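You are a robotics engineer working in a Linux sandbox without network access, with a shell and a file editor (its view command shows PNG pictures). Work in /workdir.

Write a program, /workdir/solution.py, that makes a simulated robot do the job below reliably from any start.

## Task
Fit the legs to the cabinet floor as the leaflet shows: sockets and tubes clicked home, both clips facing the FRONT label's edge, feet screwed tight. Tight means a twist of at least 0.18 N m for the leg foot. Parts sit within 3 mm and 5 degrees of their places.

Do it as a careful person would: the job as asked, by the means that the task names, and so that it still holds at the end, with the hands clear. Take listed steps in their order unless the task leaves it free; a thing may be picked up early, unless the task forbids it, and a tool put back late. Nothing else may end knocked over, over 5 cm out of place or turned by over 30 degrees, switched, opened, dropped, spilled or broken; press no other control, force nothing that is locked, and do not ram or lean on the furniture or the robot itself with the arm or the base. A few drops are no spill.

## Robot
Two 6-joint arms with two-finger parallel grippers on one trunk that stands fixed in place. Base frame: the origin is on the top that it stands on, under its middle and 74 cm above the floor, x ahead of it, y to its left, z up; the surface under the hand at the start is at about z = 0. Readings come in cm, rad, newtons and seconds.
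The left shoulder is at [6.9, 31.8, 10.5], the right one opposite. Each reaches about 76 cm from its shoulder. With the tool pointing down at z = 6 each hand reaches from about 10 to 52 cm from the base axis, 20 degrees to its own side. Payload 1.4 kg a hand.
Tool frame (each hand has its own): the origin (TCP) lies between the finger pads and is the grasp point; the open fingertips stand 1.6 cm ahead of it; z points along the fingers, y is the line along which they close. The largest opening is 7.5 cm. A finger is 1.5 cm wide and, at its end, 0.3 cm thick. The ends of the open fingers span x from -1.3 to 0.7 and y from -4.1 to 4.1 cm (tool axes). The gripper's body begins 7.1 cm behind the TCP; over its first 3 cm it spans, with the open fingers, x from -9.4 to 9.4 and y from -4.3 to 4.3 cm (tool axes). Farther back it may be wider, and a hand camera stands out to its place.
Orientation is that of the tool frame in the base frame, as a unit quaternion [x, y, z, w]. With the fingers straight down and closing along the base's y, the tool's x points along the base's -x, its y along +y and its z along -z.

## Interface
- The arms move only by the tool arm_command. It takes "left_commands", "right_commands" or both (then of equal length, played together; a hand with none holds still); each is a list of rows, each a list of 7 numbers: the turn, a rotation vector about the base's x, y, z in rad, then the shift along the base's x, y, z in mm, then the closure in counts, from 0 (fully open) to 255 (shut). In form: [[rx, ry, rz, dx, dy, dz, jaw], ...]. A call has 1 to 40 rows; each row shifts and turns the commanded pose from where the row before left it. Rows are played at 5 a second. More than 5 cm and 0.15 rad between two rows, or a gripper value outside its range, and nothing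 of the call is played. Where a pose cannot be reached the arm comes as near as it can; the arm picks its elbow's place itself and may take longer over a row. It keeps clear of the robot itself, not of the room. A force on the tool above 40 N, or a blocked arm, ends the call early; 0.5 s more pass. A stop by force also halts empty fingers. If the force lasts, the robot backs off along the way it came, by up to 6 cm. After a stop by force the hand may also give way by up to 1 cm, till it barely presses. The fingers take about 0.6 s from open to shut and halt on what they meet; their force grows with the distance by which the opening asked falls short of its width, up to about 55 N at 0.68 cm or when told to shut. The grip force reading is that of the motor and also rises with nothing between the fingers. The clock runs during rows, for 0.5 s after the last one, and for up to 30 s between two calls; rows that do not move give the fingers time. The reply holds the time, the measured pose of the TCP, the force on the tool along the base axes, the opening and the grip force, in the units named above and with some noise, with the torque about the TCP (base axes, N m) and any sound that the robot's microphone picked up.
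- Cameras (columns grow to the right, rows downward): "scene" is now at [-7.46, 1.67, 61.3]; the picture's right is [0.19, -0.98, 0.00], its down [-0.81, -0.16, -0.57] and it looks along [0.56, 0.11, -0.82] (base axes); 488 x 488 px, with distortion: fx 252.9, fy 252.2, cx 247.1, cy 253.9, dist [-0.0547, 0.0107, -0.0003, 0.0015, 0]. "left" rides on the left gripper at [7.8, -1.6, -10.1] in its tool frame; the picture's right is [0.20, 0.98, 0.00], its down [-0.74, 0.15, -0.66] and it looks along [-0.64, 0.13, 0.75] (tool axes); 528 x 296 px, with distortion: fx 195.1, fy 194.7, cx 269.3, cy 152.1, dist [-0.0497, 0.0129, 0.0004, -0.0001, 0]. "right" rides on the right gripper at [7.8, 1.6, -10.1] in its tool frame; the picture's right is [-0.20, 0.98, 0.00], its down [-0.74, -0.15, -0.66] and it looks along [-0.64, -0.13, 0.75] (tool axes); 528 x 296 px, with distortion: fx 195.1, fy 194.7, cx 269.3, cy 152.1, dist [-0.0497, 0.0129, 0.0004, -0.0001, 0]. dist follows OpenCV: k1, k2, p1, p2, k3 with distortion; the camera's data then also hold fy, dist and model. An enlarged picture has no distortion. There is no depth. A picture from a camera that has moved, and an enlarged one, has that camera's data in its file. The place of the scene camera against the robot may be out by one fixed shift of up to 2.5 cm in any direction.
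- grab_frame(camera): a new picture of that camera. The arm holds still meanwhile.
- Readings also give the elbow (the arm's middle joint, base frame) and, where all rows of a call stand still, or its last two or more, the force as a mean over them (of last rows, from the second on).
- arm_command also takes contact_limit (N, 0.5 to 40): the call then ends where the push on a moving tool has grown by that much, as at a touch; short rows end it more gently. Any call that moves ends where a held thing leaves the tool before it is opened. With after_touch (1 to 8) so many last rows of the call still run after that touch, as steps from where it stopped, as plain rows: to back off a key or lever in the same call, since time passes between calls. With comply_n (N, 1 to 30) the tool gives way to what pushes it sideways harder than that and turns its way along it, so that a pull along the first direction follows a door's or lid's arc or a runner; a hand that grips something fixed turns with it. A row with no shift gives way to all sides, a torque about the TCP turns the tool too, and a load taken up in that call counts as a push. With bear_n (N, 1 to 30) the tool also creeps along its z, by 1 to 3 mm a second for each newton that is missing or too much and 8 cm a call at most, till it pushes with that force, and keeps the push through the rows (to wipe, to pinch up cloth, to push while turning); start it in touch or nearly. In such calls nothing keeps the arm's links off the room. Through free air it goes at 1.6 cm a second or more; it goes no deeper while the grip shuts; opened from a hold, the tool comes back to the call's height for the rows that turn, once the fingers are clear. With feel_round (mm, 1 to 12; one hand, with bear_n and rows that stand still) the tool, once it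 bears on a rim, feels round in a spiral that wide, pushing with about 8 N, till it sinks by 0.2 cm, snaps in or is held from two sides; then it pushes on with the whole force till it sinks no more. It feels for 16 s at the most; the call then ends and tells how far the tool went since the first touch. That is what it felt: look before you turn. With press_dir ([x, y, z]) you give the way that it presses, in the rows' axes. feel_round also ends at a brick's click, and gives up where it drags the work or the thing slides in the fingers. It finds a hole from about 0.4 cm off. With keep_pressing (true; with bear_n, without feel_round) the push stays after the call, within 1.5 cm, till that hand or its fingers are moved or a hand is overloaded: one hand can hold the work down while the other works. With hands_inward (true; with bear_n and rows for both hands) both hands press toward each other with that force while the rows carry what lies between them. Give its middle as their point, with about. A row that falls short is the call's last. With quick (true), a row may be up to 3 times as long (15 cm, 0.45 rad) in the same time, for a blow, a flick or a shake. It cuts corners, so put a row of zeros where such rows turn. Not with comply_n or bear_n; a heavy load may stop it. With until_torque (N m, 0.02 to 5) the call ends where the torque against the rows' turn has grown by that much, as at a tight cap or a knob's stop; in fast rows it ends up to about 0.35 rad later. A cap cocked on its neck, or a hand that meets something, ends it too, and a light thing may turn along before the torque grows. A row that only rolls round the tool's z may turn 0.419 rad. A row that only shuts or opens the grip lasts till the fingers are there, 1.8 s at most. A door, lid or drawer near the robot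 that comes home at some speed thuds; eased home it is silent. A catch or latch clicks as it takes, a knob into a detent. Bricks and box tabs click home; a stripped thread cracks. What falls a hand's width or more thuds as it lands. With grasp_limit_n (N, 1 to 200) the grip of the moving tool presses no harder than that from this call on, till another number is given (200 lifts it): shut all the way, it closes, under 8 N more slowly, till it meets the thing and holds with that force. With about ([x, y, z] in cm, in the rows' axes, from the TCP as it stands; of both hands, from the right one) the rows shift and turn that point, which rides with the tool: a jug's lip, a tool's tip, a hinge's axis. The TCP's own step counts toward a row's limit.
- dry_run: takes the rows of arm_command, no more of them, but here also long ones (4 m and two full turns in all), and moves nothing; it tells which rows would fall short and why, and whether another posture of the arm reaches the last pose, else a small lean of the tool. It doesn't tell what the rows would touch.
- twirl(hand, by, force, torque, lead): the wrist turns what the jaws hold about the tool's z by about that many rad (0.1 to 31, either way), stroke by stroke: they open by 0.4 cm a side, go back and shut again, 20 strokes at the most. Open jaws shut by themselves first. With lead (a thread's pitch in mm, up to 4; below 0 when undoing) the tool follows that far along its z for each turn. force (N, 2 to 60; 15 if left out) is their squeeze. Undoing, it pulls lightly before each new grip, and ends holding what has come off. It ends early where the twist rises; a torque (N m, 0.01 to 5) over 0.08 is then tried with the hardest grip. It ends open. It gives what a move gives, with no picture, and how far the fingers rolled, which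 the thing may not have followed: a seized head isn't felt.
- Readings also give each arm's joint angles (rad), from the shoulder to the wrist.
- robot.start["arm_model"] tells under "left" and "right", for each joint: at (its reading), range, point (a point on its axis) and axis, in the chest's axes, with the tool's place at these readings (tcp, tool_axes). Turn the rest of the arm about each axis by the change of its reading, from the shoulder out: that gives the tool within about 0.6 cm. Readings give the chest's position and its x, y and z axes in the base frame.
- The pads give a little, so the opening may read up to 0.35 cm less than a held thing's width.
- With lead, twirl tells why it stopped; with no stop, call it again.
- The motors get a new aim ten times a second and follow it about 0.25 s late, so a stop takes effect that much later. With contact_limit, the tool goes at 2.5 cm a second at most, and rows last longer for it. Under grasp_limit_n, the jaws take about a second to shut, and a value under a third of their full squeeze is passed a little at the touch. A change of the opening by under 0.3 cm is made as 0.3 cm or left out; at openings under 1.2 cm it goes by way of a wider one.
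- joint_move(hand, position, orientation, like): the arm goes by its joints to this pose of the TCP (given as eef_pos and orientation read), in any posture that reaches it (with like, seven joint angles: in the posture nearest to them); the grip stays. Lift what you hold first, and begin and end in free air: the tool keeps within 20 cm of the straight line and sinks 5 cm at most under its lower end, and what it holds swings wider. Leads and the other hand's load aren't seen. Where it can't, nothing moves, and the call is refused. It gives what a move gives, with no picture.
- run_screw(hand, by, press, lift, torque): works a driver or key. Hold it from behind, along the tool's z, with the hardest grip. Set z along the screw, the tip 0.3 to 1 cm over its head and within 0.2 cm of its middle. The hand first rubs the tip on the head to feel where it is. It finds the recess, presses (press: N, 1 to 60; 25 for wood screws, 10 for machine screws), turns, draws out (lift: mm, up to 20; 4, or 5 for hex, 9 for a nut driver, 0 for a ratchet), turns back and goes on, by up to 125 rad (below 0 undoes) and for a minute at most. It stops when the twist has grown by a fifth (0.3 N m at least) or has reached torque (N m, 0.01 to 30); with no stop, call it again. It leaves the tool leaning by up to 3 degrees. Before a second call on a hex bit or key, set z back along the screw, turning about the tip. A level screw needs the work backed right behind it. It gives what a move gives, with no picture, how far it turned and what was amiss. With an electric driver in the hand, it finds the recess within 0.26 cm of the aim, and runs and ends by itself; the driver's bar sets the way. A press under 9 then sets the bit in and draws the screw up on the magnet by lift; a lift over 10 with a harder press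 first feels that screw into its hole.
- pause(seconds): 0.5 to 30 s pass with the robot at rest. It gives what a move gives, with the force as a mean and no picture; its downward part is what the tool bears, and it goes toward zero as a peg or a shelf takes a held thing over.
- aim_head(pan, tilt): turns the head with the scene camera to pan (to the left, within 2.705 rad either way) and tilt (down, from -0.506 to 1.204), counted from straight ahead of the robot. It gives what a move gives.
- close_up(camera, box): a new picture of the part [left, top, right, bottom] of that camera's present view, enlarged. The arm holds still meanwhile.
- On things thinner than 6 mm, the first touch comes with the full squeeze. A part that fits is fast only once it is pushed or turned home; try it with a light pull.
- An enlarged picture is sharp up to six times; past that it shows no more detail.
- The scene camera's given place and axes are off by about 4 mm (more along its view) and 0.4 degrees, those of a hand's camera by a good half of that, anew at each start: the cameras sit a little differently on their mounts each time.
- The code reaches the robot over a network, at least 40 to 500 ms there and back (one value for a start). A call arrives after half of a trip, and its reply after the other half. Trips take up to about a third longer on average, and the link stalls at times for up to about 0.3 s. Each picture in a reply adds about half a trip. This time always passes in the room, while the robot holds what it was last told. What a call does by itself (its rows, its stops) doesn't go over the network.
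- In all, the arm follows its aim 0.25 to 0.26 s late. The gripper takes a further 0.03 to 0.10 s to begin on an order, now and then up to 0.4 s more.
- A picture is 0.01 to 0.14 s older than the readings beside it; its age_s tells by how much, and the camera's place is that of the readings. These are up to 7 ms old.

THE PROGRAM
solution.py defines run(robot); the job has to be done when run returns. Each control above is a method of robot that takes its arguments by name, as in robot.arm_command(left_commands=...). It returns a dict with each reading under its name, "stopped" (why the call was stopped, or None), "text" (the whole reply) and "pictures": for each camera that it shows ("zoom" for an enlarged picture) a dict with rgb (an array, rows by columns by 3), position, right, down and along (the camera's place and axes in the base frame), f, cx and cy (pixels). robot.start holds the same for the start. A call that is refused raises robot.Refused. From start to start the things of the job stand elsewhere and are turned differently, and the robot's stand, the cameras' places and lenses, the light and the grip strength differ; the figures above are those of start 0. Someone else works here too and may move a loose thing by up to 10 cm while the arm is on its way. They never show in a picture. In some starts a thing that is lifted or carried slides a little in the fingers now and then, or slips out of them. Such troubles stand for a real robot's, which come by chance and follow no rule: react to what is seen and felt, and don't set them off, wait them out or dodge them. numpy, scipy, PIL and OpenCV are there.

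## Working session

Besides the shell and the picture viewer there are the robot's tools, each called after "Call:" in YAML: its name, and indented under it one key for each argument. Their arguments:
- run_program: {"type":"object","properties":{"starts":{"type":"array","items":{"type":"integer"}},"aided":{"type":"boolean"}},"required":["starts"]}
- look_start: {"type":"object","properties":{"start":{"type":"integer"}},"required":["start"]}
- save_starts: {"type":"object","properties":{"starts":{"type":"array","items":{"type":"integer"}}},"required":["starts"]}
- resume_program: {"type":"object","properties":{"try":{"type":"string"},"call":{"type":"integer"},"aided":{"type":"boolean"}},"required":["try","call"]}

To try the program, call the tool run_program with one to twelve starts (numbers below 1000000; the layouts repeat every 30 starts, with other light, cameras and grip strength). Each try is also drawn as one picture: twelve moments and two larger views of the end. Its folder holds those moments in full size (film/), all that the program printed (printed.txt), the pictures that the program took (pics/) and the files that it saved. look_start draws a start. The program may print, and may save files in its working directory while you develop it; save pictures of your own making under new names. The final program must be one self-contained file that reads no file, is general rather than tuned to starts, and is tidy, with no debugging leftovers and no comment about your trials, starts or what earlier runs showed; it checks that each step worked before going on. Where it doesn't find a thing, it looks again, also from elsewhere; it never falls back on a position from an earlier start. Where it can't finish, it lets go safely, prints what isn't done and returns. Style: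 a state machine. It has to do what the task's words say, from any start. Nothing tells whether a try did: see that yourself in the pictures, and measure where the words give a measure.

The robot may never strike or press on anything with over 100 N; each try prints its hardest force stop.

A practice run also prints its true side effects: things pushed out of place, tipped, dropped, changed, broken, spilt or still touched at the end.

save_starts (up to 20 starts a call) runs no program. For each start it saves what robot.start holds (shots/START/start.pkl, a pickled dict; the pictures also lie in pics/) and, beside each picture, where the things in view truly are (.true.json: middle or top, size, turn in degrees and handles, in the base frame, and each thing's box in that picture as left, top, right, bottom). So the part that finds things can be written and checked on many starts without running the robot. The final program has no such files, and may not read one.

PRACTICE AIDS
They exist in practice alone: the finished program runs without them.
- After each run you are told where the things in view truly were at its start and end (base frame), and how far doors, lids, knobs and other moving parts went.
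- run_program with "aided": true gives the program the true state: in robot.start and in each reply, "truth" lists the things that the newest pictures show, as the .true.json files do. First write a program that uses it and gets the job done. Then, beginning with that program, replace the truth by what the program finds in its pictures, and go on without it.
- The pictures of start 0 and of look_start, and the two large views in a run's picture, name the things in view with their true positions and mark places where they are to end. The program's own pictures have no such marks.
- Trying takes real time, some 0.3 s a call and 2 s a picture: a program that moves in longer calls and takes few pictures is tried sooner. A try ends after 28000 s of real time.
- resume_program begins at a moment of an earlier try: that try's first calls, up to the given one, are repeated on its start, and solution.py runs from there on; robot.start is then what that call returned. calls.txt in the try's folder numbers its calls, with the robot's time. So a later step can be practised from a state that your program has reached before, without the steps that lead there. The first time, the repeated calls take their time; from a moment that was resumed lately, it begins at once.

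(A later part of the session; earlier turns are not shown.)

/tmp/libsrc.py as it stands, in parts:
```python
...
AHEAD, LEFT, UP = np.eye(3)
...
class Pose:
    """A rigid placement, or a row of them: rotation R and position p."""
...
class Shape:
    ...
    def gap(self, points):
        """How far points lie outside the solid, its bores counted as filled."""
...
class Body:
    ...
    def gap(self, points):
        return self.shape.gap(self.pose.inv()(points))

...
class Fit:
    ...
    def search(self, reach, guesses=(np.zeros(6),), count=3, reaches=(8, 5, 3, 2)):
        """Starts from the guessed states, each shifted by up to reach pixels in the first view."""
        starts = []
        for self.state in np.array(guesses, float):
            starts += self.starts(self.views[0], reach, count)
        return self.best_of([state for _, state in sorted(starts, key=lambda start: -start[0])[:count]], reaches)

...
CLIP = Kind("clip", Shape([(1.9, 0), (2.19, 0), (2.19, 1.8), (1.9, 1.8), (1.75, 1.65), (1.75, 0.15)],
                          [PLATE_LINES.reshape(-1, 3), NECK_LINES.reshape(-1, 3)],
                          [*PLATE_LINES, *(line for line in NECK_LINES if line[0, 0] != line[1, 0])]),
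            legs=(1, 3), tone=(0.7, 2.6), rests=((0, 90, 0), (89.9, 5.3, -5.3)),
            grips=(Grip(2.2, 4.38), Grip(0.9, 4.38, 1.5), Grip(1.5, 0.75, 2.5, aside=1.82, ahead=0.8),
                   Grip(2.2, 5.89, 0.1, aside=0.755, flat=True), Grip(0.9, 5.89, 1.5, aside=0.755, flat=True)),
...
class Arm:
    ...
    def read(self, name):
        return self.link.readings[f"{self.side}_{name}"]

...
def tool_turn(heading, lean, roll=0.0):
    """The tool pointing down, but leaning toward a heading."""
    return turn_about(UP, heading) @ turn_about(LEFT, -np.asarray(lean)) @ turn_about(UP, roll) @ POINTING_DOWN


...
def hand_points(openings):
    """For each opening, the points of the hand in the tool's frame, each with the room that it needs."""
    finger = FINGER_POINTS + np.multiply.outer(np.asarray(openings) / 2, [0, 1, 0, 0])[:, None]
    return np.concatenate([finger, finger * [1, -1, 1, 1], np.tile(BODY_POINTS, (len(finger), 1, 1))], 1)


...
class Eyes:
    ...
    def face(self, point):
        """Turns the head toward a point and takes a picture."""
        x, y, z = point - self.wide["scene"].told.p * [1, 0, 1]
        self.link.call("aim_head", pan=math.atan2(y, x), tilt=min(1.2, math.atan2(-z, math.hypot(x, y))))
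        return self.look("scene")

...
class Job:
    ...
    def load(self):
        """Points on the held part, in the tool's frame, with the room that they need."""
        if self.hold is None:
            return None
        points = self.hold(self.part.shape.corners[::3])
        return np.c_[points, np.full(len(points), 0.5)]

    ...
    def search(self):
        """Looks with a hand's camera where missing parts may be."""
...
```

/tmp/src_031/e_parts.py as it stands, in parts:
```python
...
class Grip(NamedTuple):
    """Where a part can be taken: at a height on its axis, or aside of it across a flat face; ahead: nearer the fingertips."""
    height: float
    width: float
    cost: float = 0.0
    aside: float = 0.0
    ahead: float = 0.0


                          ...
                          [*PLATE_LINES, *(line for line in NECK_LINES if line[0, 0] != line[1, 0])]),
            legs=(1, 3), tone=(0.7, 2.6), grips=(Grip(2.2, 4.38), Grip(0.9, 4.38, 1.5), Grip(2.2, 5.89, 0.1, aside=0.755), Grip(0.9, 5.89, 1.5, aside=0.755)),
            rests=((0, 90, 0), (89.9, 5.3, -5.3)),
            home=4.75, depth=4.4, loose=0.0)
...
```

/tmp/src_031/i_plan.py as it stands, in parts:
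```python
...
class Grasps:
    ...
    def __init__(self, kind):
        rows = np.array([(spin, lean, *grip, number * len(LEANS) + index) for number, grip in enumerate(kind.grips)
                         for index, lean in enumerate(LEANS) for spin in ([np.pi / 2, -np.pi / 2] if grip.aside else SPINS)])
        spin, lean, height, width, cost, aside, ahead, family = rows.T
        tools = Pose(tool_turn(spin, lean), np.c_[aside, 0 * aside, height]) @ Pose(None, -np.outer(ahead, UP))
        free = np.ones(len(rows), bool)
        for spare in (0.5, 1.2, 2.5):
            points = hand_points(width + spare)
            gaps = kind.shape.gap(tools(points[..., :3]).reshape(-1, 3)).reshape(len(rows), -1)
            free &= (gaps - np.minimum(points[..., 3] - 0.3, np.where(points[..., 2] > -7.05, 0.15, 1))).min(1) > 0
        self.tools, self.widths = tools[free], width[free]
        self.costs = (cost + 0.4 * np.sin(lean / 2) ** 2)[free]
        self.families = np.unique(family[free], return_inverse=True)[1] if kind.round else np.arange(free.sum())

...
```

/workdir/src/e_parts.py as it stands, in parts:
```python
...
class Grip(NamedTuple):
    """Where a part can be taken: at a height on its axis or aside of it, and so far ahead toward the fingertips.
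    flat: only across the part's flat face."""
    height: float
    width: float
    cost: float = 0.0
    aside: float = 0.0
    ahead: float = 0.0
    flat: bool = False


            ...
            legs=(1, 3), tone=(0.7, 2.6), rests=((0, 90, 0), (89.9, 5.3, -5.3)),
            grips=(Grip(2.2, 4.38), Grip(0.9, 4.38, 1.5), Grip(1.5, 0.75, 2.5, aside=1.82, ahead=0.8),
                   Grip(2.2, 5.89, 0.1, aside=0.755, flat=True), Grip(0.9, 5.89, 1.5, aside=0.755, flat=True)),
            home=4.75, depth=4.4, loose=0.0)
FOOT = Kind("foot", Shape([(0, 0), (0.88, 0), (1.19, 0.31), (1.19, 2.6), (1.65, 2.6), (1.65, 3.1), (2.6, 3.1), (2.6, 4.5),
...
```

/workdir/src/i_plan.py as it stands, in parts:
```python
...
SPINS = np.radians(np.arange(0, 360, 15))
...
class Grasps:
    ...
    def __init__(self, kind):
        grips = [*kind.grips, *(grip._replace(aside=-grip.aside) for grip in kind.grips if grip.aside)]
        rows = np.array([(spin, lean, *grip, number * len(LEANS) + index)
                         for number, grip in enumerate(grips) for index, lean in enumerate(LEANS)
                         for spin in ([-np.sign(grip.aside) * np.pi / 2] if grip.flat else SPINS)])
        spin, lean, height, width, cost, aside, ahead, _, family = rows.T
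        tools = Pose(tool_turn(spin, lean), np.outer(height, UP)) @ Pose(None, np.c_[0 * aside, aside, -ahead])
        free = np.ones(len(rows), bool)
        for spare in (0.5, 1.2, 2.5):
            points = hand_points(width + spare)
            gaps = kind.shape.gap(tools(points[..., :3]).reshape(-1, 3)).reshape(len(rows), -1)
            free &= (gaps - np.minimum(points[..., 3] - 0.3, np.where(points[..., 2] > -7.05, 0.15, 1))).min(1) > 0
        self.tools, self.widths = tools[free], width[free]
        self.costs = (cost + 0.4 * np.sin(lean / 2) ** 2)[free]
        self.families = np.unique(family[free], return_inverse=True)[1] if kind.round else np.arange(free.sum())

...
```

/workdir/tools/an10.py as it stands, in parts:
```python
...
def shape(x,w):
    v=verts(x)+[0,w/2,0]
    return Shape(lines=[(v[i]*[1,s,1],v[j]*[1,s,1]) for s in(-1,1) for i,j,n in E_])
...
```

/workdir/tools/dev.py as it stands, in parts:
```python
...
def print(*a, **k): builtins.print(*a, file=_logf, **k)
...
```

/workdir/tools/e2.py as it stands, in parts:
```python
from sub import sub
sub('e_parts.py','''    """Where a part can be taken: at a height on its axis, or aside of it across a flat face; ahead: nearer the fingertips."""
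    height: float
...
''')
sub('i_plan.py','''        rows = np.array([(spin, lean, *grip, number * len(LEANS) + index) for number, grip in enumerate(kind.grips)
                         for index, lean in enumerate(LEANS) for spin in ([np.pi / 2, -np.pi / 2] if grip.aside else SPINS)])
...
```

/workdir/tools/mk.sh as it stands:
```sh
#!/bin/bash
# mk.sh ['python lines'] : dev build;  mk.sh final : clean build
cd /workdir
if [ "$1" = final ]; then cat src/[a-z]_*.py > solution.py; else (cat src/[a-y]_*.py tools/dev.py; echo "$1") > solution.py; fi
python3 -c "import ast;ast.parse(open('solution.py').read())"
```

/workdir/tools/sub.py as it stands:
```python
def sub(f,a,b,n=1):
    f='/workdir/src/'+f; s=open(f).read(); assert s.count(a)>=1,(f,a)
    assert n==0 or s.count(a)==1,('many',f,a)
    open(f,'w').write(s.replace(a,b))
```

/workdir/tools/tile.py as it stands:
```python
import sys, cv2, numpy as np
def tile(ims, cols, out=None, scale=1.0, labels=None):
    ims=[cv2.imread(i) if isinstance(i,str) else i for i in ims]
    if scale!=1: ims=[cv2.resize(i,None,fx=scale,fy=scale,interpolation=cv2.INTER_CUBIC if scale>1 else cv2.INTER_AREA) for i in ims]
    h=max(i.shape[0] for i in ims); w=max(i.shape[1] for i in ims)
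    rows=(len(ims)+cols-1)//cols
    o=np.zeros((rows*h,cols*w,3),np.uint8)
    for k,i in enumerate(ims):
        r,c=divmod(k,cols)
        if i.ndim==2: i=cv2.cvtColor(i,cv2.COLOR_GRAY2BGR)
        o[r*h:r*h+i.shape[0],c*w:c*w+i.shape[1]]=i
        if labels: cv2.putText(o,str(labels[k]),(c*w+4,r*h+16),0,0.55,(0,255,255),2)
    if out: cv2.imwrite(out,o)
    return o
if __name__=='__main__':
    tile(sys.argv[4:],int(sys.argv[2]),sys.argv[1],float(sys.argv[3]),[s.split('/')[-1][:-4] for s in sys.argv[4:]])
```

```bash
cd /workdir/tools && cat > t15.py <<'E'
from lib import *
for h,ah,aside,w in((1.5,0.8,1.82,0.75),(1.6,0.9,1.82,0.75),(1.7,0.8,1.82,0.75),(1.6,0.9,1.8,0.8)):
  for lean in (0,10,20,28,36,44):
    T=Pose(tool_turn(np.pi,np.radians(lean)),UP*h)@Pose(None,[0,aside,-ah]); o=[]
    for spare in (0,0.5,1.2,2.5):
        pts=hand_points(np.array([w+spare]))[0]; g=CLIP.shape.gap(T(pts[:,:3])); k=np.argmin(g-np.minimum(pts[:,3]-0.3,np.where(pts[:,2]>-7.05,0.15,1))); o.append((round(g[k],2),pts[k,:3].round(1).tolist()))
    print(h,ah,lean,'tip z',T([0.75,0,1.6])[2].round(2),o)
E
python3 t15.py | sed 's/np.float64//g'
```

```text
1.5 0.8 0 tip z 0.7 [((-0.75), [-0.5, -0.7, 1.6]), ((-0.75), [-0.5, -0.6, 1.6]), ((-0.75), [-0.5, -1.0, 1.6]), ((-0.75), [-0.5, -1.6, 1.6])]
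1.5 0.8 10 tip z 0.58 [((-0.85), [-0.5, -0.7, 1.6]), ((-0.85), [-0.5, -1.0, 1.6]), ((-0.85), [-0.5, -1.0, 1.6]), ((-0.85), [-0.5, -1.6, 1.6])]
1.5 0.8 20 tip z 0.49 [((-0.82), [-0.5, -0.7, 1.6]), ((-0.82), [-0.5, -1.0, 1.6]), ((-0.82), [-0.5, -1.0, 1.6]), ((-0.82), [-0.5, -1.6, 1.6])]
1.5 0.8 28 tip z 0.44 [((-0.71), [-0.5, -0.7, 1.6]), ((-0.71), [-0.5, -0.6, 1.6]), ((-0.71), [-0.5, -1.0, 1.6]), ((-0.71), [-0.5, -1.6, 1.6])]
1.5 0.8 36 tip z 0.41 [((-0.59), [-0.5, -0.7, 1.6]), ((-0.59), [-0.5, -0.6, 1.6]), ((-0.59), [-0.5, -1.0, 1.6]), ((-0.59), [-0.5, -1.6, 1.6])]
1.5 0.8 44 tip z 0.4 [((-0.61), [0.8, -1.1, 0.5]), ((-0.61), [0.8, -0.6, 0.5]), ((-0.61), [0.8, -1.0, 0.5]), ((-0.61), [0.8, -1.6, 0.5])]
1.6 0.9 0 tip z 0.9 [((-0.85), [-0.5, -0.7, 1.6]), ((-0.85), [-0.5, -0.6, 1.6]), ((-0.85), [-0.5, -1.0, 1.6]), ((-0.85), [-0.5, -1.6, 1.6])]
1.6 0.9 10 tip z 0.78 [((-0.86), [0.6, -0.7, 1.6]), ((-0.86), [0.6, -0.6, 1.6]), ((-0.86), [0.6, -1.0, 1.6]), ((-0.86), [0.6, -1.6, 1.6])]
1.6 0.9 20 tip z 0.69 [((-0.8), [0.6, -0.7, 1.6]), ((-0.8), [0.6, -0.6, 1.6]), ((-0.8), [0.6, -1.0, 1.6]), ((-0.8), [0.6, -1.6, 1.6])]
1.6 0.9 28 tip z 0.63 [((-0.77), [0.6, -0.7, 1.6]), ((-0.77), [0.6, -0.6, 1.6]), ((-0.77), [0.6, -1.0, 1.6]), ((-0.77), [0.6, -1.6, 1.6])]
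1.6 0.9 36 tip z 0.59 [((-0.75), [0.6, -0.7, 1.6]), ((-0.75), [0.6, -0.6, 1.6]), ((-0.75), [0.6, -1.0, 1.6]), ((-0.75), [0.6, -1.6, 1.6])]
1.6 0.9 44 tip z 0.58 [((-0.75), [0.6, -0.7, 1.6]), ((-0.75), [0.6, -0.6, 1.6]), ((-0.75), [0.6, -1.0, 1.6]), ((-0.75), [0.6, -1.6, 1.6])]
1.7 0.8 0 tip z 0.9 [((-0.85), [-0.5, -0.7, 1.6]), ((-0.85), [-0.5, -0.6, 1.6]), ((-0.85), [-0.5, -1.0, 1.6]), ((-0.85), [-0.5, -1.6, 1.6])]
1.7 0.8 10 tip z 0.78 [((-0.87), [0.6, -0.7, 1.6]), ((-0.87), [0.6, -0.6, 1.6]), ((-0.87), [0.6, -1.0, 1.6]), ((-0.87), [0.6, -1.6, 1.6])]
1.7 0.8 20 tip z 0.69 [((-0.81), [0.6, -0.7, 1.6]), ((-0.81), [0.6, -0.6, 1.6]), ((-0.81), [0.6, -1.0, 1.6]), ((-0.81), [0.6, -1.6, 1.6])]
1.7 0.8 28 tip z 0.64 [((-0.78), [0.6, -0.7, 1.6]), ((-0.78), [0.6, -0.6, 1.6]), ((-0.78), [0.6, -1.0, 1.6]), ((-0.78), [0.6, -1.6, 1.6])]
1.7 0.8 36 tip z 0.61 [((-0.77), [0.6, -0.7, 1.6]), ((-0.77), [0.6, -0.6, 1.6]), ((-0.77), [0.6, -1.0, 1.6]), ((-0.77), [0.6, -1.6, 1.6])]
1.7 0.8 44 tip z 0.6 [((-0.78), [0.6, -0.7, 1.6]), ((-0.78), [0.6, -0.6, 1.6]), ((-0.78), [0.6, -1.0, 1.6]), ((-0.78), [0.6, -1.6, 1.6])]
1.6 0.9 0 tip z 0.9 [((-0.85), [-0.5, -0.8, 1.6]), ((-0.85), [-0.5, -0.6, 1.6]), ((-0.85), [-0.5, -1.0, 1.6]), ((-0.85), [-0.5, -1.6, 1.6])]
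1.6 0.9 10 tip z 0.78 [((-0.86), [0.6, -0.8, 1.6]), ((-0.86), [0.6, -0.6, 1.6]), ((-0.86), [0.6, -1.0, 1.6]), ((-0.86), [0.6, -1.6, 1.6])]
1.6 0.9 20 tip z 0.69 [((-0.8), [0.6, -0.8, 1.6]), ((-0.8), [0.6, -0.6, 1.6]), ((-0.8), [0.6, -1.0, 1.6]), ((-0.8), [0.6, -1.6, 1.6])]
1.6 0.9 28 tip z 0.63 [((-0.77), [0.6, -0.4, 1.6]), ((-0.77), [0.6, -0.6, 1.6]), ((-0.77), [0.6, -1.0, 1.6]), ((-0.77), [0.6, -1.6, 1.6])]
1.6 0.9 36 tip z 0.59 [((-0.75), [0.6, -0.4, 1.6]), ((-0.75), [0.6, -0.6, 1.6]), ((-0.75), [0.6, -1.0, 1.6]), ((-0.75), [0.6, -1.6, 1.6])]
1.6 0.9 44 tip z 0.58 [((-0.75), [0.6, -0.4, 1.6]), ((-0.75), [0.6, -0.6, 1.6]), ((-0.75), [0.6, -1.0, 1.6]), ((-0.75), [0.6, -1.6, 1.6])]
```

```bash
cd /workdir && sed -n 1,135p src/d_shape.py
```

```text
# ---------------------------------------------------------------- shapes

def box_corners(low, high):
    return np.array([[x, y, z] for x in (low[0], high[0]) for y in (low[1], high[1]) for z in (low[2], high[2])], float)


def box_lines(low, high):
    c = box_corners(low, high)
    return [(c[i], c[i + k]) for k in (1, 2, 4) for i in range(8) if not i & k]


def bevelled_lines(low, high, bevel):
    """The edges of a box whose edges are cut off: the outlines of its six faces."""
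    lines = []
    for axis in np.eye(3):
        inset = bevel * (1 - axis)
        lines += [(a, b) for a, b in box_lines(low + inset, high - inset) if (a - b) @ axis == 0]
    return np.array(lines)


def flat_lines(low, high, z):
    c = [(low[0], low[1], z), (high[0], low[1], z), (high[0], high[1], z), (low[0], high[1], z)]
    return [(c[i - 1], c[i]) for i in range(4)]


class Shape:
    """A solid: a profile of (radius, height) points turned round z, counter-clockwise, plus convex blocks.
    Its drawn edges are the profile's rims and outlines, and the given lines and circles."""

    def __init__(self, profile=(), blocks=(), lines=(), circles=()):
        self.profile = np.array(profile, float).reshape(-1, 2)
        self.blocks = [np.array(b, float) for b in blocks]
        self.planes = [np.unique(ConvexHull(b).equations.round(6), axis=0) for b in self.blocks]
        self.lines = np.array(lines, float).reshape(-1, 2, 3)
        self.circles = list(circles)
        self.start, self.end = self.profile, np.roll(self.profile, -1, 0)
        self.normal = unit((self.end - self.start)[:, ::-1] * [1, -1])
        ring = np.linspace(0, 2 * np.pi, 16, endpoint=False)
        rims = [np.c_[r * np.cos(ring), r * np.sin(ring), z + 0 * ring] for r, z in self.profile]
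        self.corners = np.vstack(rims + self.blocks + [self.lines.reshape(-1, 3)])
        self.middle = (self.corners.min(0) + self.corners.max(0)) / 2
        self.radius = np.linalg.norm(self.corners - self.middle, axis=1).max()

    def gap(self, points):
        """How far points lie outside the solid, its bores counted as filled."""
        gap, across = np.full(len(points), np.inf), np.hypot(points[:, 0], points[:, 1])
        for (r0, z0), (r1, z1) in zip(self.start, self.end):
            if z1 > z0:
                out, over = across - max(r0, r1), np.abs(points[:, 2] - (z0 + z1) / 2) - (z1 - z0) / 2
                gap = np.minimum(gap, np.hypot(np.maximum(out, 0), np.maximum(over, 0)) + np.minimum(np.maximum(out, over), 0))
        for planes in self.planes:
            gap = np.minimum(gap, (points @ planes[:, :3].T + planes[:, 3]).max(1))
        return gap

    def hit(self, eye, rays):
        """How far each unit ray from the eye goes till it meets the solid (inf where it misses)."""
        reach = np.full(len(rays), np.inf)
        to_middle = self.middle - eye
        near = to_middle @ to_middle - np.maximum(rays @ to_middle, 0) ** 2 < self.radius ** 2
        rays, found = rays[near], reach[near]
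        with np.errstate(divide="ignore", invalid="ignore"):
            flat_a, flat_b, flat_c = (rays[:, :2] ** 2).sum(1), rays[:, :2] @ eye[:2], eye[:2] @ eye[:2]
            for (r0, z0), (r1, z1) in zip(self.start, self.end):
                if z0 == z1:
                    t = (z0 - eye[2]) / rays[:, 2]
                    rr = flat_c + t * (2 * flat_b + t * flat_a)
                    found = np.where((t > 0) & (t < found) & ((rr - r0 * r0) * (rr - r1 * r1) <= 0), t, found)
                elif r0 + r1 > 0:
                    slope = (r1 - r0) / (z1 - z0)
                    at_eye, rate = r0 + slope * (eye[2] - z0), slope * rays[:, 2]
                    a, b = flat_a - rate ** 2, flat_b - at_eye * rate
                    root = np.sqrt(b * b - a * (flat_c - at_eye ** 2))
                    for t in ((-b - root) / a, (-b + root) / a):
                        z = eye[2] + t * rays[:, 2]
                        found = np.where((t > 0) & (t < found) & ((z - z0) * (z - z1) <= 0), t, found)
            for planes in self.planes:
                rate = rays @ planes[:, :3].T
                t = -(planes[:, :3] @ eye + planes[:, 3]) / rate
                enter, leave = np.where(rate < 0, t, 0).max(1), np.where(rate >= 0, t, np.inf).min(1)
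                found = np.where((enter < leave) & (enter < found), enter, found)
        reach[near] = found
        return reach

    def edges(self, eye, spacing):
        """Points on the edges that can be seen from the eye, and the edges' directions there."""
        points, directions, lifted = [], [], []

        def add_line(a, b, outward):
            count = max(1, round(np.linalg.norm(b - a) / spacing))
            points.append(a + (np.arange(count)[:, None] + 0.5) / count * (b - a))
            directions.append(np.tile(unit(b - a), (count, 1)))
            lifted.append(points[-1] + 0.02 * outward)

        def add_circle(centre, r, outward):
            angle = np.linspace(0, 2 * np.pi, max(12, round(2 * np.pi * r / spacing)), endpoint=False)
            radial = np.c_[np.cos(angle), np.sin(angle), 0 * angle]
            points.append(centre + r * radial)
            directions.append(radial[:, [1, 0, 2]] * [-1, 1, 0])
            lifted.append(points[-1] + 0.02 * (outward[0] * radial + outward[1] * UP))

        for i, ((r0, z0), (r1, z1)) in enumerate(zip(self.start, self.end)):
            if r0 > 0:
                add_circle(UP * z0, r0, unit(self.normal[i] + self.normal[i - 1]))
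            if r0 == r1 and z1 > z0 and np.hypot(*eye[:2]) > r0:
                for side in (-1, 1):
                    angle = math.atan2(eye[1], eye[0]) + side * math.acos(r0 / np.hypot(*eye[:2]))
                    radial = np.array([math.cos(angle), math.sin(angle), 0])
                    add_line(r0 * radial + UP * z0, r0 * radial + UP * z1, radial)
        for a, b in self.lines:
            add_line(a, b, np.zeros(3))
        for centre, r in self.circles:
            add_circle(np.array(centre), r, (0, 1))
        points, directions, lifted = np.vstack(points), np.vstack(directions), np.vstack(lifted) - eye
        seen = self.hit(eye, unit(lifted)) > np.linalg.norm(lifted, axis=1) - 0.03
        return points[seen], directions[seen]


class Body:
    """A shape at a pose."""

    def __init__(self, shape, pose):
        self.shape, self.pose = shape, pose

    def moved(self, motion):
        return Body(self.shape, motion @ self.pose)

    def hit(self, eye, rays):
        return self.shape.hit(self.pose.inv()(eye), rays @ self.pose.R)

    @property
    def middle(self):
        return self.pose(self.shape.middle)

    @property
```

```bash
cd /workdir/tools && cat > e3.py <<'E'
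from sub import sub
sub('e_parts.py','''    """Where a part can be taken: at a height on its axis or aside of it, and so far ahead toward the fingertips.
    flat: only across the part's flat face."""
''','''    """Where a part can be taken: at a height on its axis, or aside of it across a flat face; ahead: nearer the fingertips."""
''')
sub('e_parts.py','''    flat: bool = False
''','')
sub('e_parts.py','''            grips=(Grip(2.2, 4.38), Grip(0.9, 4.38, 1.5), Grip(1.5, 0.75, 2.5, aside=1.82, ahead=0.8),
                   Grip(2.2, 5.89, 0.1, aside=0.755, flat=True), Grip(0.9, 5.89, 1.5, aside=0.755, flat=True)),
''','''            grips=(Grip(2.2, 4.38), Grip(0.9, 4.38, 1.5), Grip(2.2, 5.89, 0.1, aside=0.755), Grip(0.9, 5.89, 1.5, aside=0.755)),
''')
sub('i_plan.py','''        grips = [*kind.grips, *(grip._replace(aside=-grip.aside) for grip in kind.grips if grip.aside)]
        rows = np.array([(spin, lean, *grip, number * len(LEANS) + index)
                         for number, grip in enumerate(grips) for index, lean in enumerate(LEANS)
                         for spin in ([-np.sign(grip.aside) * np.pi / 2] if grip.flat else SPINS)])
        spin, lean, height, width, cost, aside, ahead, _, family = rows.T
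        tools = Pose(tool_turn(spin, lean), np.outer(height, UP)) @ Pose(None, np.c_[0 * aside, aside, -ahead])
''','''        rows = np.array([(spin, lean, *grip, number * len(LEANS) + index) for number, grip in enumerate(kind.grips)
                         for index, lean in enumerate(LEANS) for spin in ([np.pi / 2, -np.pi / 2] if grip.aside else SPINS)])
        spin, lean, height, width, cost, aside, ahead, family = rows.T
        tools = Pose(tool_turn(spin, lean), np.c_[aside, 0 * aside, height]) @ Pose(None, -np.outer(ahead, UP))
''')
E
python3 e3.py; cd ..; grep -n "^\[2[6-9][0-9]\]" runs/032_start12/log.txt | cut -c1-150; grep -n -A14 "^\[360\]" runs/032_start17/log.txt | cut -c1-220; tools/mk.sh "RESUME='032_start12/s0289.pkl'; STOP=lambda j,n: n=='set_clip' and j.seat.leg==3"
```

```text
166:[261] t=408 PRESS 
171:[266] t=415 PICK left the front left clip at [46.3 62.4  0.9] tilt 0 grasp 20 w5.9 tool 20 stand None
176:[274] t=433 CARRY 
177:[275] t=437 ALIGN 
182:[283] t=444 INSERT true off [-0.  0. 52.] thought [-1.  -0.6 53.2] yaw -91.0
185:[289] t=452 SET_CLIP 
191:[296] t=458 RECOVER 
193:[298] t=468 SURVEY 
235:[360] t=619 SCREW the back left foot
236-     site m0.78 n683 [-9.1  5.6 -0.3  0.6  0.2  0.1] (1) f072 o0.95/211
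237-     seated m0.72 n369 [-0.2 -0.   9.5 -0.1 -0.2  0. ] (3) f073
238-Setback: the right hand closed to 0.0 cm, not to 5.2 cm
239-[366] t=634 RECOVER 
240-      truth [('floor', 32.0, -19.0, 1.1, 0), ('clip', 23.7, -4.4, 7.7, 0), ('clip', 23.8, -33.5, 7.7, 0), ('socket', 40.0, -33.5, 3.0, 0), ('tube', 40.0, -4.5, 6.8, 0), ('foot', 55.8, -52.4, 2.3, 0), ('socket', 24.5,
241-[368] t=638 SURVEY 
242-[394] t=669 TAKE_STOCK 
243-     board [ 30.59 -19.23   2.  ] -0.024 leaflet [ 47.76 -20.7   -0.  ] holder [ 32.41 -58.56   2.2 ]
244-      [('foot', 19.2, -70.7, 0, 0.64), ('foot', 12.8, -59.2, 0, 0.63), ('foot', 53.3, -52.9, 0, 0.62)] cpu 8.3
245-[394] t=669 SCREW the back left foot
246-     site m0.79 n640 [-8.1  5.1 -0.6  0.6  0.3 -0.1] (1) f074 o0.94/240
247-     seated m0.74 n368 [-0.1 -0.1  9.5 -0.  -0.2 -0. ] (3) f075
248-Setback: the right hand closed to 0.0 cm, not to 5.2 cm
249-[402] t=697 RECOVER 
```

Call:
resume_program:
  try: "032_start12"
  call: 289
  aided: true

```text
start 12: the program ran to its end; ended at 543 s after 54 calls; force stops 0; side effects: none; picture: runs/033_start12/film.png
truly, at the start (base frame, cm): cabinet floor middle [32.0, 21.0, 1.1], turned -90.0 degrees; toe kick clip middle [56.3, 48.0, 0.9], turned 109.0 degrees; toe kick clip middle [45.9, 62.2, 0.9], turned -130.0 degrees; leg socket middle [25.9, 48.2, 1.9], turned -93.0 degrees; leg tube middle [25.6, -5.8, 2.1], turned 28.0 degrees; leg foot middle [36.8, -32.3, 2.3], turned 102.0 degrees; leg socket middle [16.3, 51.6, 1.9], turned -66.0 degrees; leg tube middle [33.1, -6.7, 4.4], turned -87.0 degrees; leg foot middle [54.1, -16.6, 2.3], turned -56.0 degrees; leg socket middle [33.6, 48.8, 1.9], turned -91.0 degrees; leg tube middle [39.1, -6.1, 4.4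], turned -89.0 degrees; leg foot middle [9.9, -1.4, 2.3], turned -124.0 degrees; leg socket middle [22.6, 60.2, 1.9], turned -97.0 degrees; leg tube middle [51.1, -6.3, 4.4], turned -107.0 degrees; leg foot middle [13.4, -17.2, 2.3], turned 13.0 degrees; foot holder middle [34.5, -18.5, 1.1], turned -90.0 degrees
truly, at the end (base frame, cm): cabinet floor middle [32.0, 21.0, 1.1], turned -90.0 degrees; toe kick clip middle [23.7, 6.6, 7.7], turned -90.0 degrees; toe kick clip middle [23.7, 35.6, 7.7], turned -90.0 degrees; leg socket middle [24.5, 6.5, 3.0], turned -138.0 degrees; leg tube middle [40.0, 6.5, 6.8], turned 104.0 degrees; leg foot middle [36.8, -32.3, 2.3], turned 102.0 degrees; leg socket middle [40.0, 35.5, 3.0], turned -155.0 degrees; leg tube middle [40.0, 35.5, 6.8], turned -12.0 degrees; leg foot middle [54.1, -16.6, 2.3], turned -56.0 degrees; leg socket middle [24.5, 35.5, 3.0], turned -150.0 degrees; leg tube middle [24.5, 35.5, 6.8], turned 30.0 degrees; leg foot middle [9.9, -1.4, 2.3], turned -124.0 degrees; leg socket middle [40.0, 6.5, 3.0], turned 172.0 degrees; leg tube middle [24.5, 6.5, 6.8], turned -16.0 degrees; leg foot middle [13.4, -17.2, 2.3], turned 13.0 degrees; foot holder middle [34.8, -18.3, 1.1], turned -92.0 degrees
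t=541 setbacks 0 fast 10
```

```bash
cd /workdir && cut -c1-200 runs/033_start12/log.txt | head -50; grep -o "('holder'[^)]*)" runs/032_start12/log.txt | head -2; sed -n 249,275p runs/032_start17/log.txt | cut -c1-220
```

```text
[289] t=452 SET_CLIP 
     bear (6.0,) [-0.8 -0.5  0.2 -0.1  0.2 -0.1] F[1.8, 1.1, 8.5] M[0.05, 0.05, 0.03] w5.76
     exert (0.0,) [-0.   0.   0.3 -0.1 -0.1  0.1] F[1.1, -0.5, 1.3] M[0.12, 0.0, 0.01] w5.76
     site m0.71 n883 [-0.1  6.3  0.2  0.1  0.4  0.1] (1) f001 o0.92/99
     seated m0.73 n347 [ 0.6 -0.3  0.4 -0.1  0.1  0.2] (5) f002
[296] t=458 PICK left the front right clip at [56.7 48.2  0.9] tilt 0 grasp 44 w4.4 tool 44 stand [30. 24.  2.]
     part m0.81 n341 [ 0.4  3.2  4.3  0.2 -0.5 -0.6] (1) f003
     settle [-0.3 -0.8  1.   0.   0.  -0.2]
     settle [-0.  -1.2 -1.1 -0.1 -0.1 -0.1]
     grip F[-4.4, -1.1, 3.8] M[0.13, -0.02, 0.01] w4.22
[304] t=479 CARRY 
[305] t=488 SET_DOWN 
     held m0.70 n268 [-1.1 -1.   0.1 -0.3  0.  -0. ] (1) f004
     site m0.55 n32 [ 7.4 33.2 -1.5  0.   0.   1.8] (2) f005 o0.00/0 o0.55/33
     exert (0.0,) [-1.  -1.   0.5 -0.2  0.2  0. ] F[-0.1, -1.2, 0.7] M[0.08, -0.14, -0.01] w4.22
[315] t=502 PICK left the front right clip at [17.2 54.   0.9] tilt 0 grasp 10 w4.4 tool 10 stand None
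     part m0.77 n382 [ 3.3 -1.5  2.2  0.4 -0.  -0.7] (1) f006
     settle [-0.8 -0.  -1.3 -0.3  0.1 -0.2]
     settle [-0.6  0.1 -0.5 -0.4  0.1  0. ]
     grip F[-1.5, 0.6, 4.8] M[-0.07, 0.04, -0.09] w4.22
[321] t=515 CARRY 
[322] t=520 ALIGN 
     held m0.79 n459 [-1.1 -1.1 -0.6 -0.1 -0.2  0.3] (1) f007
     site m0.73 n1520 [-0.   2.9  1.3 -0.1  0.4  0.1] (1) f008 o0.90/356
     held m0.80 n459 [ 0.  -0.  -0.1  0.   0.   0. ] (1) f009
     site m0.72 n1524 [ 0.6  2.1  1.7 -0.5  0.4  0.2] (1) f010 o0.88/357
[330] t=527 INSERT true off [-3. -2. 50.] thought [-1.  -1.3 53.1] yaw -90.0
     enter True [ 0.6 -0.2 33.7 -0.2  0.1  0. ] F[0.0, -1.7, 2.4] M[0.09, 0.0, 0.05] w4.22
     bear (2.0,) [-0.7  0.4  0.6  0.5  0.2 -0. ] F[0.1, 0.6, 7.9] M[-0.05, 0.01, -0.07] w4.22
[336] t=535 SET_CLIP 
     bear (6.0,) [ 0.   1.3 -0.2  0.  -0.   0.1] F[3.4, -3.0, 7.3] M[0.2, -0.01, 0.09] w4.22
     exert (0.0,) [ 0.1 -0.6  0.5 -0.1 -0.1 -0.1] F[0.7, 0.4, -0.3] M[0.1, 0.0, -0.02] w4.22
     site m0.72 n1532 [ 0.4  1.6  1.3 -0.3  0.3  0.1] (1) f011 o0.88/355
     seated m0.74 n351 [ 0.6 -0.7  0.   0.  -0.2  0.1] (5) f012
END t=541 setbacks 0 cpu 16
[402] t=697 RECOVER 
      truth [('floor', 32.0, -19.0, 1.1, 0), ('clip', 23.7, -4.4, 7.7, 0), ('clip', 23.8, -33.5, 7.7, 0), ('socket', 40.0, -33.5, 3.0, 0), ('tube', 40.0, -4.5, 6.8, 0), ('foot', 55.8, -52.4, 2.3, 0), ('socket', 24.5, -4.
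[404] t=701 SURVEY 
[427] t=728 TAKE_STOCK 
     board [ 30.59 -19.22   2.  ] -0.024 leaflet [ 47.76 -20.68   0.  ] holder [ 32.43 -58.54   2.2 ]
      [('foot', 53.3, -52.9, 0, 0.63), ('foot', 12.8, -59.2, 0, 0.63), ('foot', 19.2, -70.8, 0, 0.6)] cpu 11.7
[427] t=728 SCREW the back left foot
     site m0.79 n645 [-7.9  5.8 -0.2  0.7  0.2  0. ] (1) f076 o0.95/244
     seated m0.73 n369 [-0.2 -0.1  9.4 -0.  -0.2  0. ] (3) f077
     grip F[1.0, 0.7, -0.3] M[-0.08, 0.02, -0.05] w5.21
     bear (3.0,) [ 1.6 -4.9 -1.9 -0.2 -0.3  2.2] F[1.8, -2.8, 4.9] M[0.49, -0.44, 0.16] w5.21
     grip F[6.7, 6.0, 1.3] M[-0.09, 0.08, -0.06] w5.21
     bear (3.0,) [ 2.2 -5.6 -6.8 -0.8  0.4  1.2] F[4.0, 0.9, 2.6] M[0.41, -0.68, 0.17] w5.19
     grip F[4.1, 3.3, -0.8] M[0.1, -0.08, -0.08] w5.17
     bear (3.0,) [ 2.1 -5.  -5.  -0.8  0.3  0.2] F[7.5, 2.6, 4.0] M[0.16, -0.28, 0.13] w5.17
     grip F[7.5, 6.5, 3.0] M[0.17, -0.09, -0.04] w5.26
     bear (3.0,) [ 2.1 -4.7 -2.7 -0.6  0.3  0.1] F[6.0, 1.4, 3.1] M[0.4, -0.75, 0.16] w5.26
     grip F[6.4, 5.6, 2.9] M[-0.01, -0.09, -0.07] w5.19
     bear (3.0,) [ 1.8 -5.6 -2.8 -0.7 -0.   0.9] F[7.7, 2.7, 3.5] M[0.07, -0.02, 0.39] w5.19
     grip F[8.9, 2.3, 4.6] M[0.02, 0.05, 0.34] w5.17
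     exert (6.0, 0.95) [ 2.6 -3.1 -1.9 -0.3 -0.1 -2.6] F[-0.6, 0.8, 5.2] M[0.06, -0.06, 0.44] w5.17
     exert (6.0, 0.95) [ 0.1 -1.  -0.5 -0.1  0.2 -2. ] F[-2.0, -0.7, 4.6] M[0.16, -0.33, 0.44] w5.17
     exert (6.0, 0.95) [ 0.1  0.1  0.   0.   0.1 -1.9] F[-1.0, 1.0, 5.9] M[0.19, -0.67, 0.46] w5.17
     exert (6.0, 0.95) [-0.2 -0.2 -0.5 -0.1  0.1 -1.2] F[-3.9, -0.7, 6.1] M[0.3, -0.96, 0.44] w5.17
     exert (6.0, 0.95) [-0.1  0.3  0.   0.1  0.  -0.1] F[-3.9, -1.7, 5.7] M[0.38, -0.88, 0.44] w5.17
     grip F[4.0, 3.8, -0.4] M[0.04, -0.11, -0.09] w5.17
      ~ 462 836.9 arm_command stopped in row 4 (right hand): the torque grew by the amount asked; the commanded pose is now the measured one stopped in row 4 (right hand): the torque grew by the amount asked; the command
```

View /workdir/runs/033_start12/film.png

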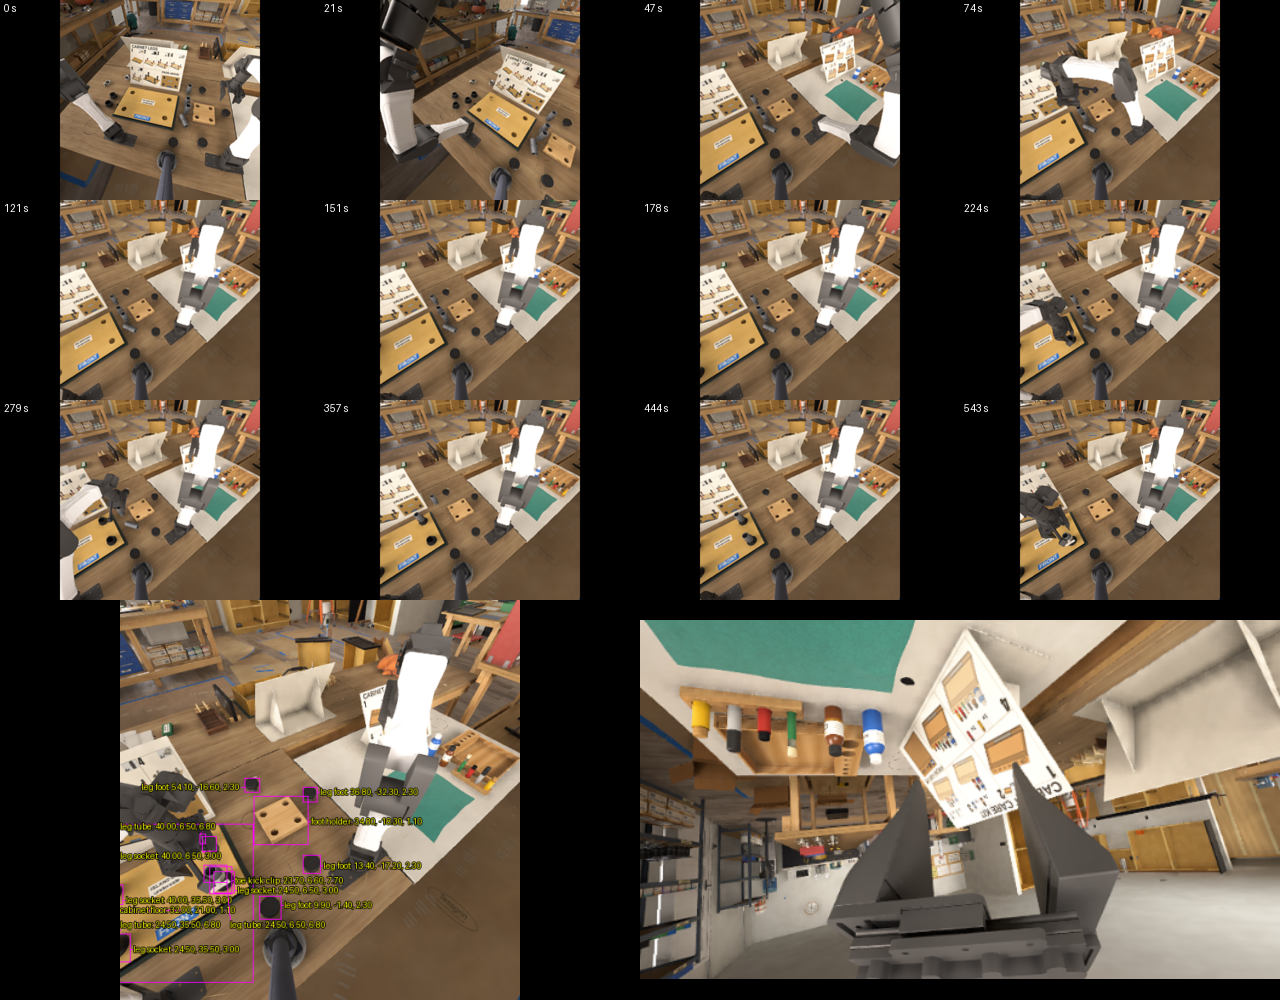

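```bash
cd /workdir && tools/mk.sh "
RESUME='032_start17/s0360.pkl'
STOP=lambda j,n: True
def _td(self,start,sweep,height):
    arm=self.arm; print('sweep',sweep,'axis',start.axis,'y',start.R[:,1],'limits',arm.kin.high,arm.offsets)
    def rep(P): print(_err(arm,P),'q',arm.angles,'aim-mot',(arm.aim-arm.motor_angles)*1e3,'want',arm.angles_for(P,0.25),_ft(arm))
    rep(start.shifted(UP*(height+4)))
    for h in (3.5,2.5,1.5,0.5,0):
        P=start.shifted(UP*(height+h)); arm.go_straight(P); rep(P); self.eyes.look(arm.side)
    return False
Job.turn_down=_td
"
```

```text
(no output)
```

Call:
resume_program:
  try: "032_start17"
  call: 360

```text
start 17: the program ran to its end; ended at 645 s after 19 calls; force stops 0; side effects: none; picture: runs/034_start17/film.png
truly, at the start (base frame, cm): cabinet floor middle [32.0, -19.0, 1.1], turned -90.0 degrees; toe kick clip middle [51.1, 9.0, 0.9], turned -36.0 degrees; toe kick clip middle [44.3, 21.0, 0.9], turned -120.0 degrees; leg socket middle [23.9, 9.7, 1.9], turned -85.0 degrees; leg tube middle [21.2, -48.8, 4.4], turned -92.0 degrees; leg foot middle [55.8, -52.4, 2.3], turned 1.0 degrees; leg socket middle [21.9, 18.3, 1.9], turned -68.0 degrees; leg tube middle [30.3, -45.7, 2.1], turned 80.0 degrees; leg foot middle [15.2, -59.7, 2.3], turned 35.0 degrees; leg socket middle [32.8, 6.8, 1.9], turned -61.0 degrees; leg tube middle [38.8, -45.8, 4.4], turned -62.0 degrees; leg foot middle [22.0, -71.2, 2.3], turned -18.0 degrees; leg socket middle [34.4, 20.4, 1.9], turned 158.0 degrees; leg tube middle [53.9, -44.6, 4.4], turned -90.0 degrees; leg foot middle [39.8, -72.5, 2.3], turned -111.0 degrees; foot holder middle [34.5, -58.5, 1.1], turned -90.0 degrees
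truly, at the end (base frame, cm): cabinet floor middle [32.0, -19.0, 1.1], turned -90.0 degrees; toe kick clip middle [23.7, -4.4, 7.7], turned -90.0 degrees; toe kick clip middle [23.8, -33.5, 7.7], turned -90.0 degrees; leg tube middle [40.0, -4.5, 6.8], turned -4.0 degrees; leg foot middle [55.8, -52.4, 2.3], turned 1.0 degrees; leg socket middle [24.5, -4.5, 3.0], turned -56.0 degrees; leg foot middle [15.2, -59.7, 2.3], turned 35.0 degrees; leg tube middle [24.5, -33.5, 6.8], turned -63.0 degrees; leg foot middle [22.0, -71.2, 2.3], turned -18.0 degrees; leg socket middle [40.0, -4.5, 3.0], turned 170.0 degrees; leg tube middle [24.5, -4.5, 6.8], turned -18.0 degrees; leg foot middle [40.0, -4.5, 11.8], turned -23.0 degrees; leg leaflet middle [58.5, -19.6, 13.3], turned -87.0 degrees; mailer leaflet middle [81.6, -4.5, 13.3], turned 90.0 degrees
t=642 setbacks 1 fast 10
```

```bash
cd /workdir && cut -c1-300 runs/034_start17/log.txt; ls runs/034_start17/pics | tail -20
```

```text
[360] t=619 SCREW the back left foot
     site m0.79 n695 [-9.2  5.4 -0.6  0.6  0.2  0.1] (1) f001 o0.95/215
     seated m0.72 n368 [-0.2 -0.1  9.4 -0.  -0.2  0. ] (3) f002
sweep 3.560471674068433 axis [-0.08  0.08 -0.99] y [-0.67 -0.74 -0.01] limits [3.02 2.06 3.05 1.54 1.54 2.06] [-0.02 -0.    0.02  0.07 -0.01  0.01]
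[ 9.9 -5.3 -1.5  4.5 -6.6 -0.5] q [ 0.71  0.45  1.07  1.48 -0.1  -1.69] aim-mot [ -2.05  12.69  30.28 -28.1   -8.39 -18.4 ] want [ 0.73  0.51  0.97  1.59 -0.11 -1.68] F[0.7, 0.8, 4.0] M[-0.05, 0.05, -0.09] w7.48
[10.7  9.5  4.3  4.9 -5.5 -0.2] q [ 0.73  0.52  0.96  1.53 -0.11 -1.67] aim-mot [  4.78  23.83 -12.75  69.03  -8.66  12.78] want [ 0.73  0.53  0.97  1.59 -0.11 -1.68] F[-4.5, -6.0, -4.4] M[0.19, -0.3, 0.07] w7.48
[12.8 11.4  8.8  4.5 -5.1  0.1] q [ 0.73  0.54  0.96  1.53 -0.11 -1.68] aim-mot [  3.48  32.    -5.36  76.89   3.69 -13.27] want [ 0.73  0.55  0.97  1.6  -0.11 -1.68] F[-3.3, -2.0, -1.8] M[0.31, -0.27, -0.07] w7.48
[13.3 11.4 15.   4.1 -4.9  0. ] q [ 0.73  0.55  0.96  1.53 -0.11 -1.68] aim-mot [  3.46 -12.02  53.74  25.61  -3.21   0.92] want [ 0.73  0.56  1.    1.58 -0.11 -1.68] F[6.6, 4.8, 6.0] M[-0.18, 0.16, -0.1] w7.48
[13.  10.  22.3  4.1 -4.5 -0.2] q [ 0.73  0.54  0.98  1.52 -0.12 -1.68] aim-mot [ 1.58 40.63 71.03 50.29 -8.83  9.23] want [ 0.73  0.57  1.03  1.56 -0.11 -1.68] F[4.7, 5.7, 14.4] M[-0.41, 0.41, -0.1] w7.46
[13.1  9.7 27.1  3.7 -5.6  0.2] q [ 0.74  0.53  1.01  1.5  -0.1  -1.68] aim-mot [ 0.49 52.26 70.1  53.66 -5.71 14.79] want [ 0.73  0.56  1.06  1.53 -0.11 -1.68] F[4.0, 4.8, 17.3] M[-0.46, 0.5, -0.09] w7.46
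     site m0.77 n795 [-10.1   4.8   1.9   0.6   0.4   0. ] (1) f003 o0.95/175
     seated m0.72 n312 [-0.1 -0.2  8.4  0.1 -0.1  0. ] (3) f004
Setback: the back left foot is not tight yet
END t=642 setbacks 1 cpu 4
408_zoom.json
408_zoom.png
409_zoom.json
409_zoom.png
411_right.json
411_right.png
413_right.json
413_right.png
415_right.json
415_right.png
417_right.json
417_right.png
420_right.json
420_right.png
423_right.json
423_right.png
424_zoom.json
424_zoom.png
425_zoom.json
425_zoom.png
```

```bash
cd /workdir && cat > tools/t16.py <<'E'
import numpy as np,glob,re
np.set_printoptions(precision=3,suppress=True,linewidth=200)
for d in sorted(glob.glob('runs/03[12]_*')):
    D=np.loadtxt(d+'/drag.txt'); log=open(d+'/log.txt').read()
    for side,nm in((1,'left'),(0,'right')):
        off=np.radians([float(x) for x in re.search(r'\n      %s \[([^\]]*)\]'%nm,log).group(1).split()])
        R=D[D[:,0]==side]; q=R[:,3:9]; lag=R[:,21:27]; k=np.argsort(-q[:,3])[:4]
        print(d[5:],nm,'off',off,'top q3',q[k,3],'lag',lag[k,3],'| roll',q[:,5].min(),q[:,5].max())
E
python3 tools/t16.py; python3 -c "
import pickle;d=pickle.load(open('shots/1/start.pkl','rb'));print(d['arm_model']['right']['range'])"
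```

```text
031_start0 left off [-0.009 -0.013  0.003 -0.02  -0.024  0.083] top q3 [1.498 1.497 1.493 1.465] lag [0.015 0.017 0.021 0.021] | roll -1.88 1.6638
031_start0 right off [ 0.025  0.007 -0.005 -0.03   0.066 -0.001] top q3 [1.485 1.411 1.3   1.281] lag [0.003 0.015 0.014 0.015] | roll -1.8932 1.6818
031_start10 left off [ 0.01   0.008  0.004  0.055 -0.043  0.025] top q3 [1.519 1.512 1.509 1.506] lag [-0.013  0.014  0.017  0.028] | roll -1.9381 1.9449
031_start10 right off [ 0.031 -0.006 -0.006 -0.008 -0.003 -0.011] top q3 [1.512 1.486 1.47  1.465] lag [0.014 0.01  0.014 0.016] | roll -1.9871 1.4199
032_start12 left off [-0.007 -0.002 -0.002 -0.011 -0.035  0.048] top q3 [1.493 1.442 1.438 1.408] lag [0.009 0.015 0.007 0.015] | roll -1.3361 1.6525
032_start12 right off [ 0.019  0.004 -0.005 -0.023  0.025 -0.007] top q3 [1.471 1.254 1.25  1.25 ] lag [0.013 0.021 0.018 0.018] | roll -1.8619 1.6734
032_start15 left off [-0.009 -0.008  0.007 -0.04   0.03  -0.032] top q3 [1.513 1.325 1.311 1.297] lag [0.02  0.026 0.025 0.023] | roll -1.608 1.6714
032_start15 right off [-0.009  0.005  0.008  0.031  0.021  0.018] top q3 [1.541 1.537 1.534 1.516] lag [ 0.009  0.009  0.008 -0.028] | roll -1.9753 0.9423
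032_start17 left off [-0.04  -0.005  0.006 -0.005 -0.027  0.039] top q3 [1.47  1.417 1.388 1.328] lag [ 0.022  0.015  0.018 -0.007] | roll -1.6739 1.6506
032_start17 right off [-0.021 -0.005  0.023  0.075 -0.014  0.007] top q3 [1.56  1.538 1.531 1.527] lag [-0.014  0.027  0.012  0.012] | roll -1.9968 0.9722
032_start18 left off [ 0.001  0.011  0.009  0.057 -0.01   0.018] top q3 [1.504 1.494 1.466 1.45 ] lag [ 0.03   0.008  0.024 -0.013] | roll -1.6961 1.6526
032_start18 right off [ 0.013 -0.006  0.01   0.028  0.021 -0.028] top q3 [1.548 1.546 1.529 1.513] lag [0.005 0.016 0.01  0.01 ] | roll -1.9897 1.0341
032_start2 left off [-0.025 -0.017  0.014 -0.051  0.001 -0.057] top q3 [1.429 1.42  1.256 1.253] lag [0.009 0.008 0.013 0.012] | roll -1.6737 1.6489
032_start2 right off [-0.028 -0.004  0.009  0.017 -0.028  0.008] top q3 [1.537 1.535 1.53  1.518] lag [ 0.01   0.015  0.016 -0.016] | roll -2.0007 1.9143
032_start3 left off [-0.01   0.001  0.004 -0.016 -0.013  0.027] top q3 [1.522 1.384 1.382 1.379] lag [ 0.012  0.011  0.013 -0.001] | roll -1.8671 1.9169
032_start3 right off [0.005 0.002 0.002 0.008 0.023 0.044] top q3 [1.527 1.524 1.52  1.492] lag [0.011 0.014 0.015 0.015] | roll -1.9609 1.5991
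[[-2.58309, 3.01942], [-1.53589, 2.05949], [0.0, 0.0], [0.03491, 3.05433], [-1.53589, 1.53589], [0.03491, 3.10669], [-2.05949, 2.05949]]
```

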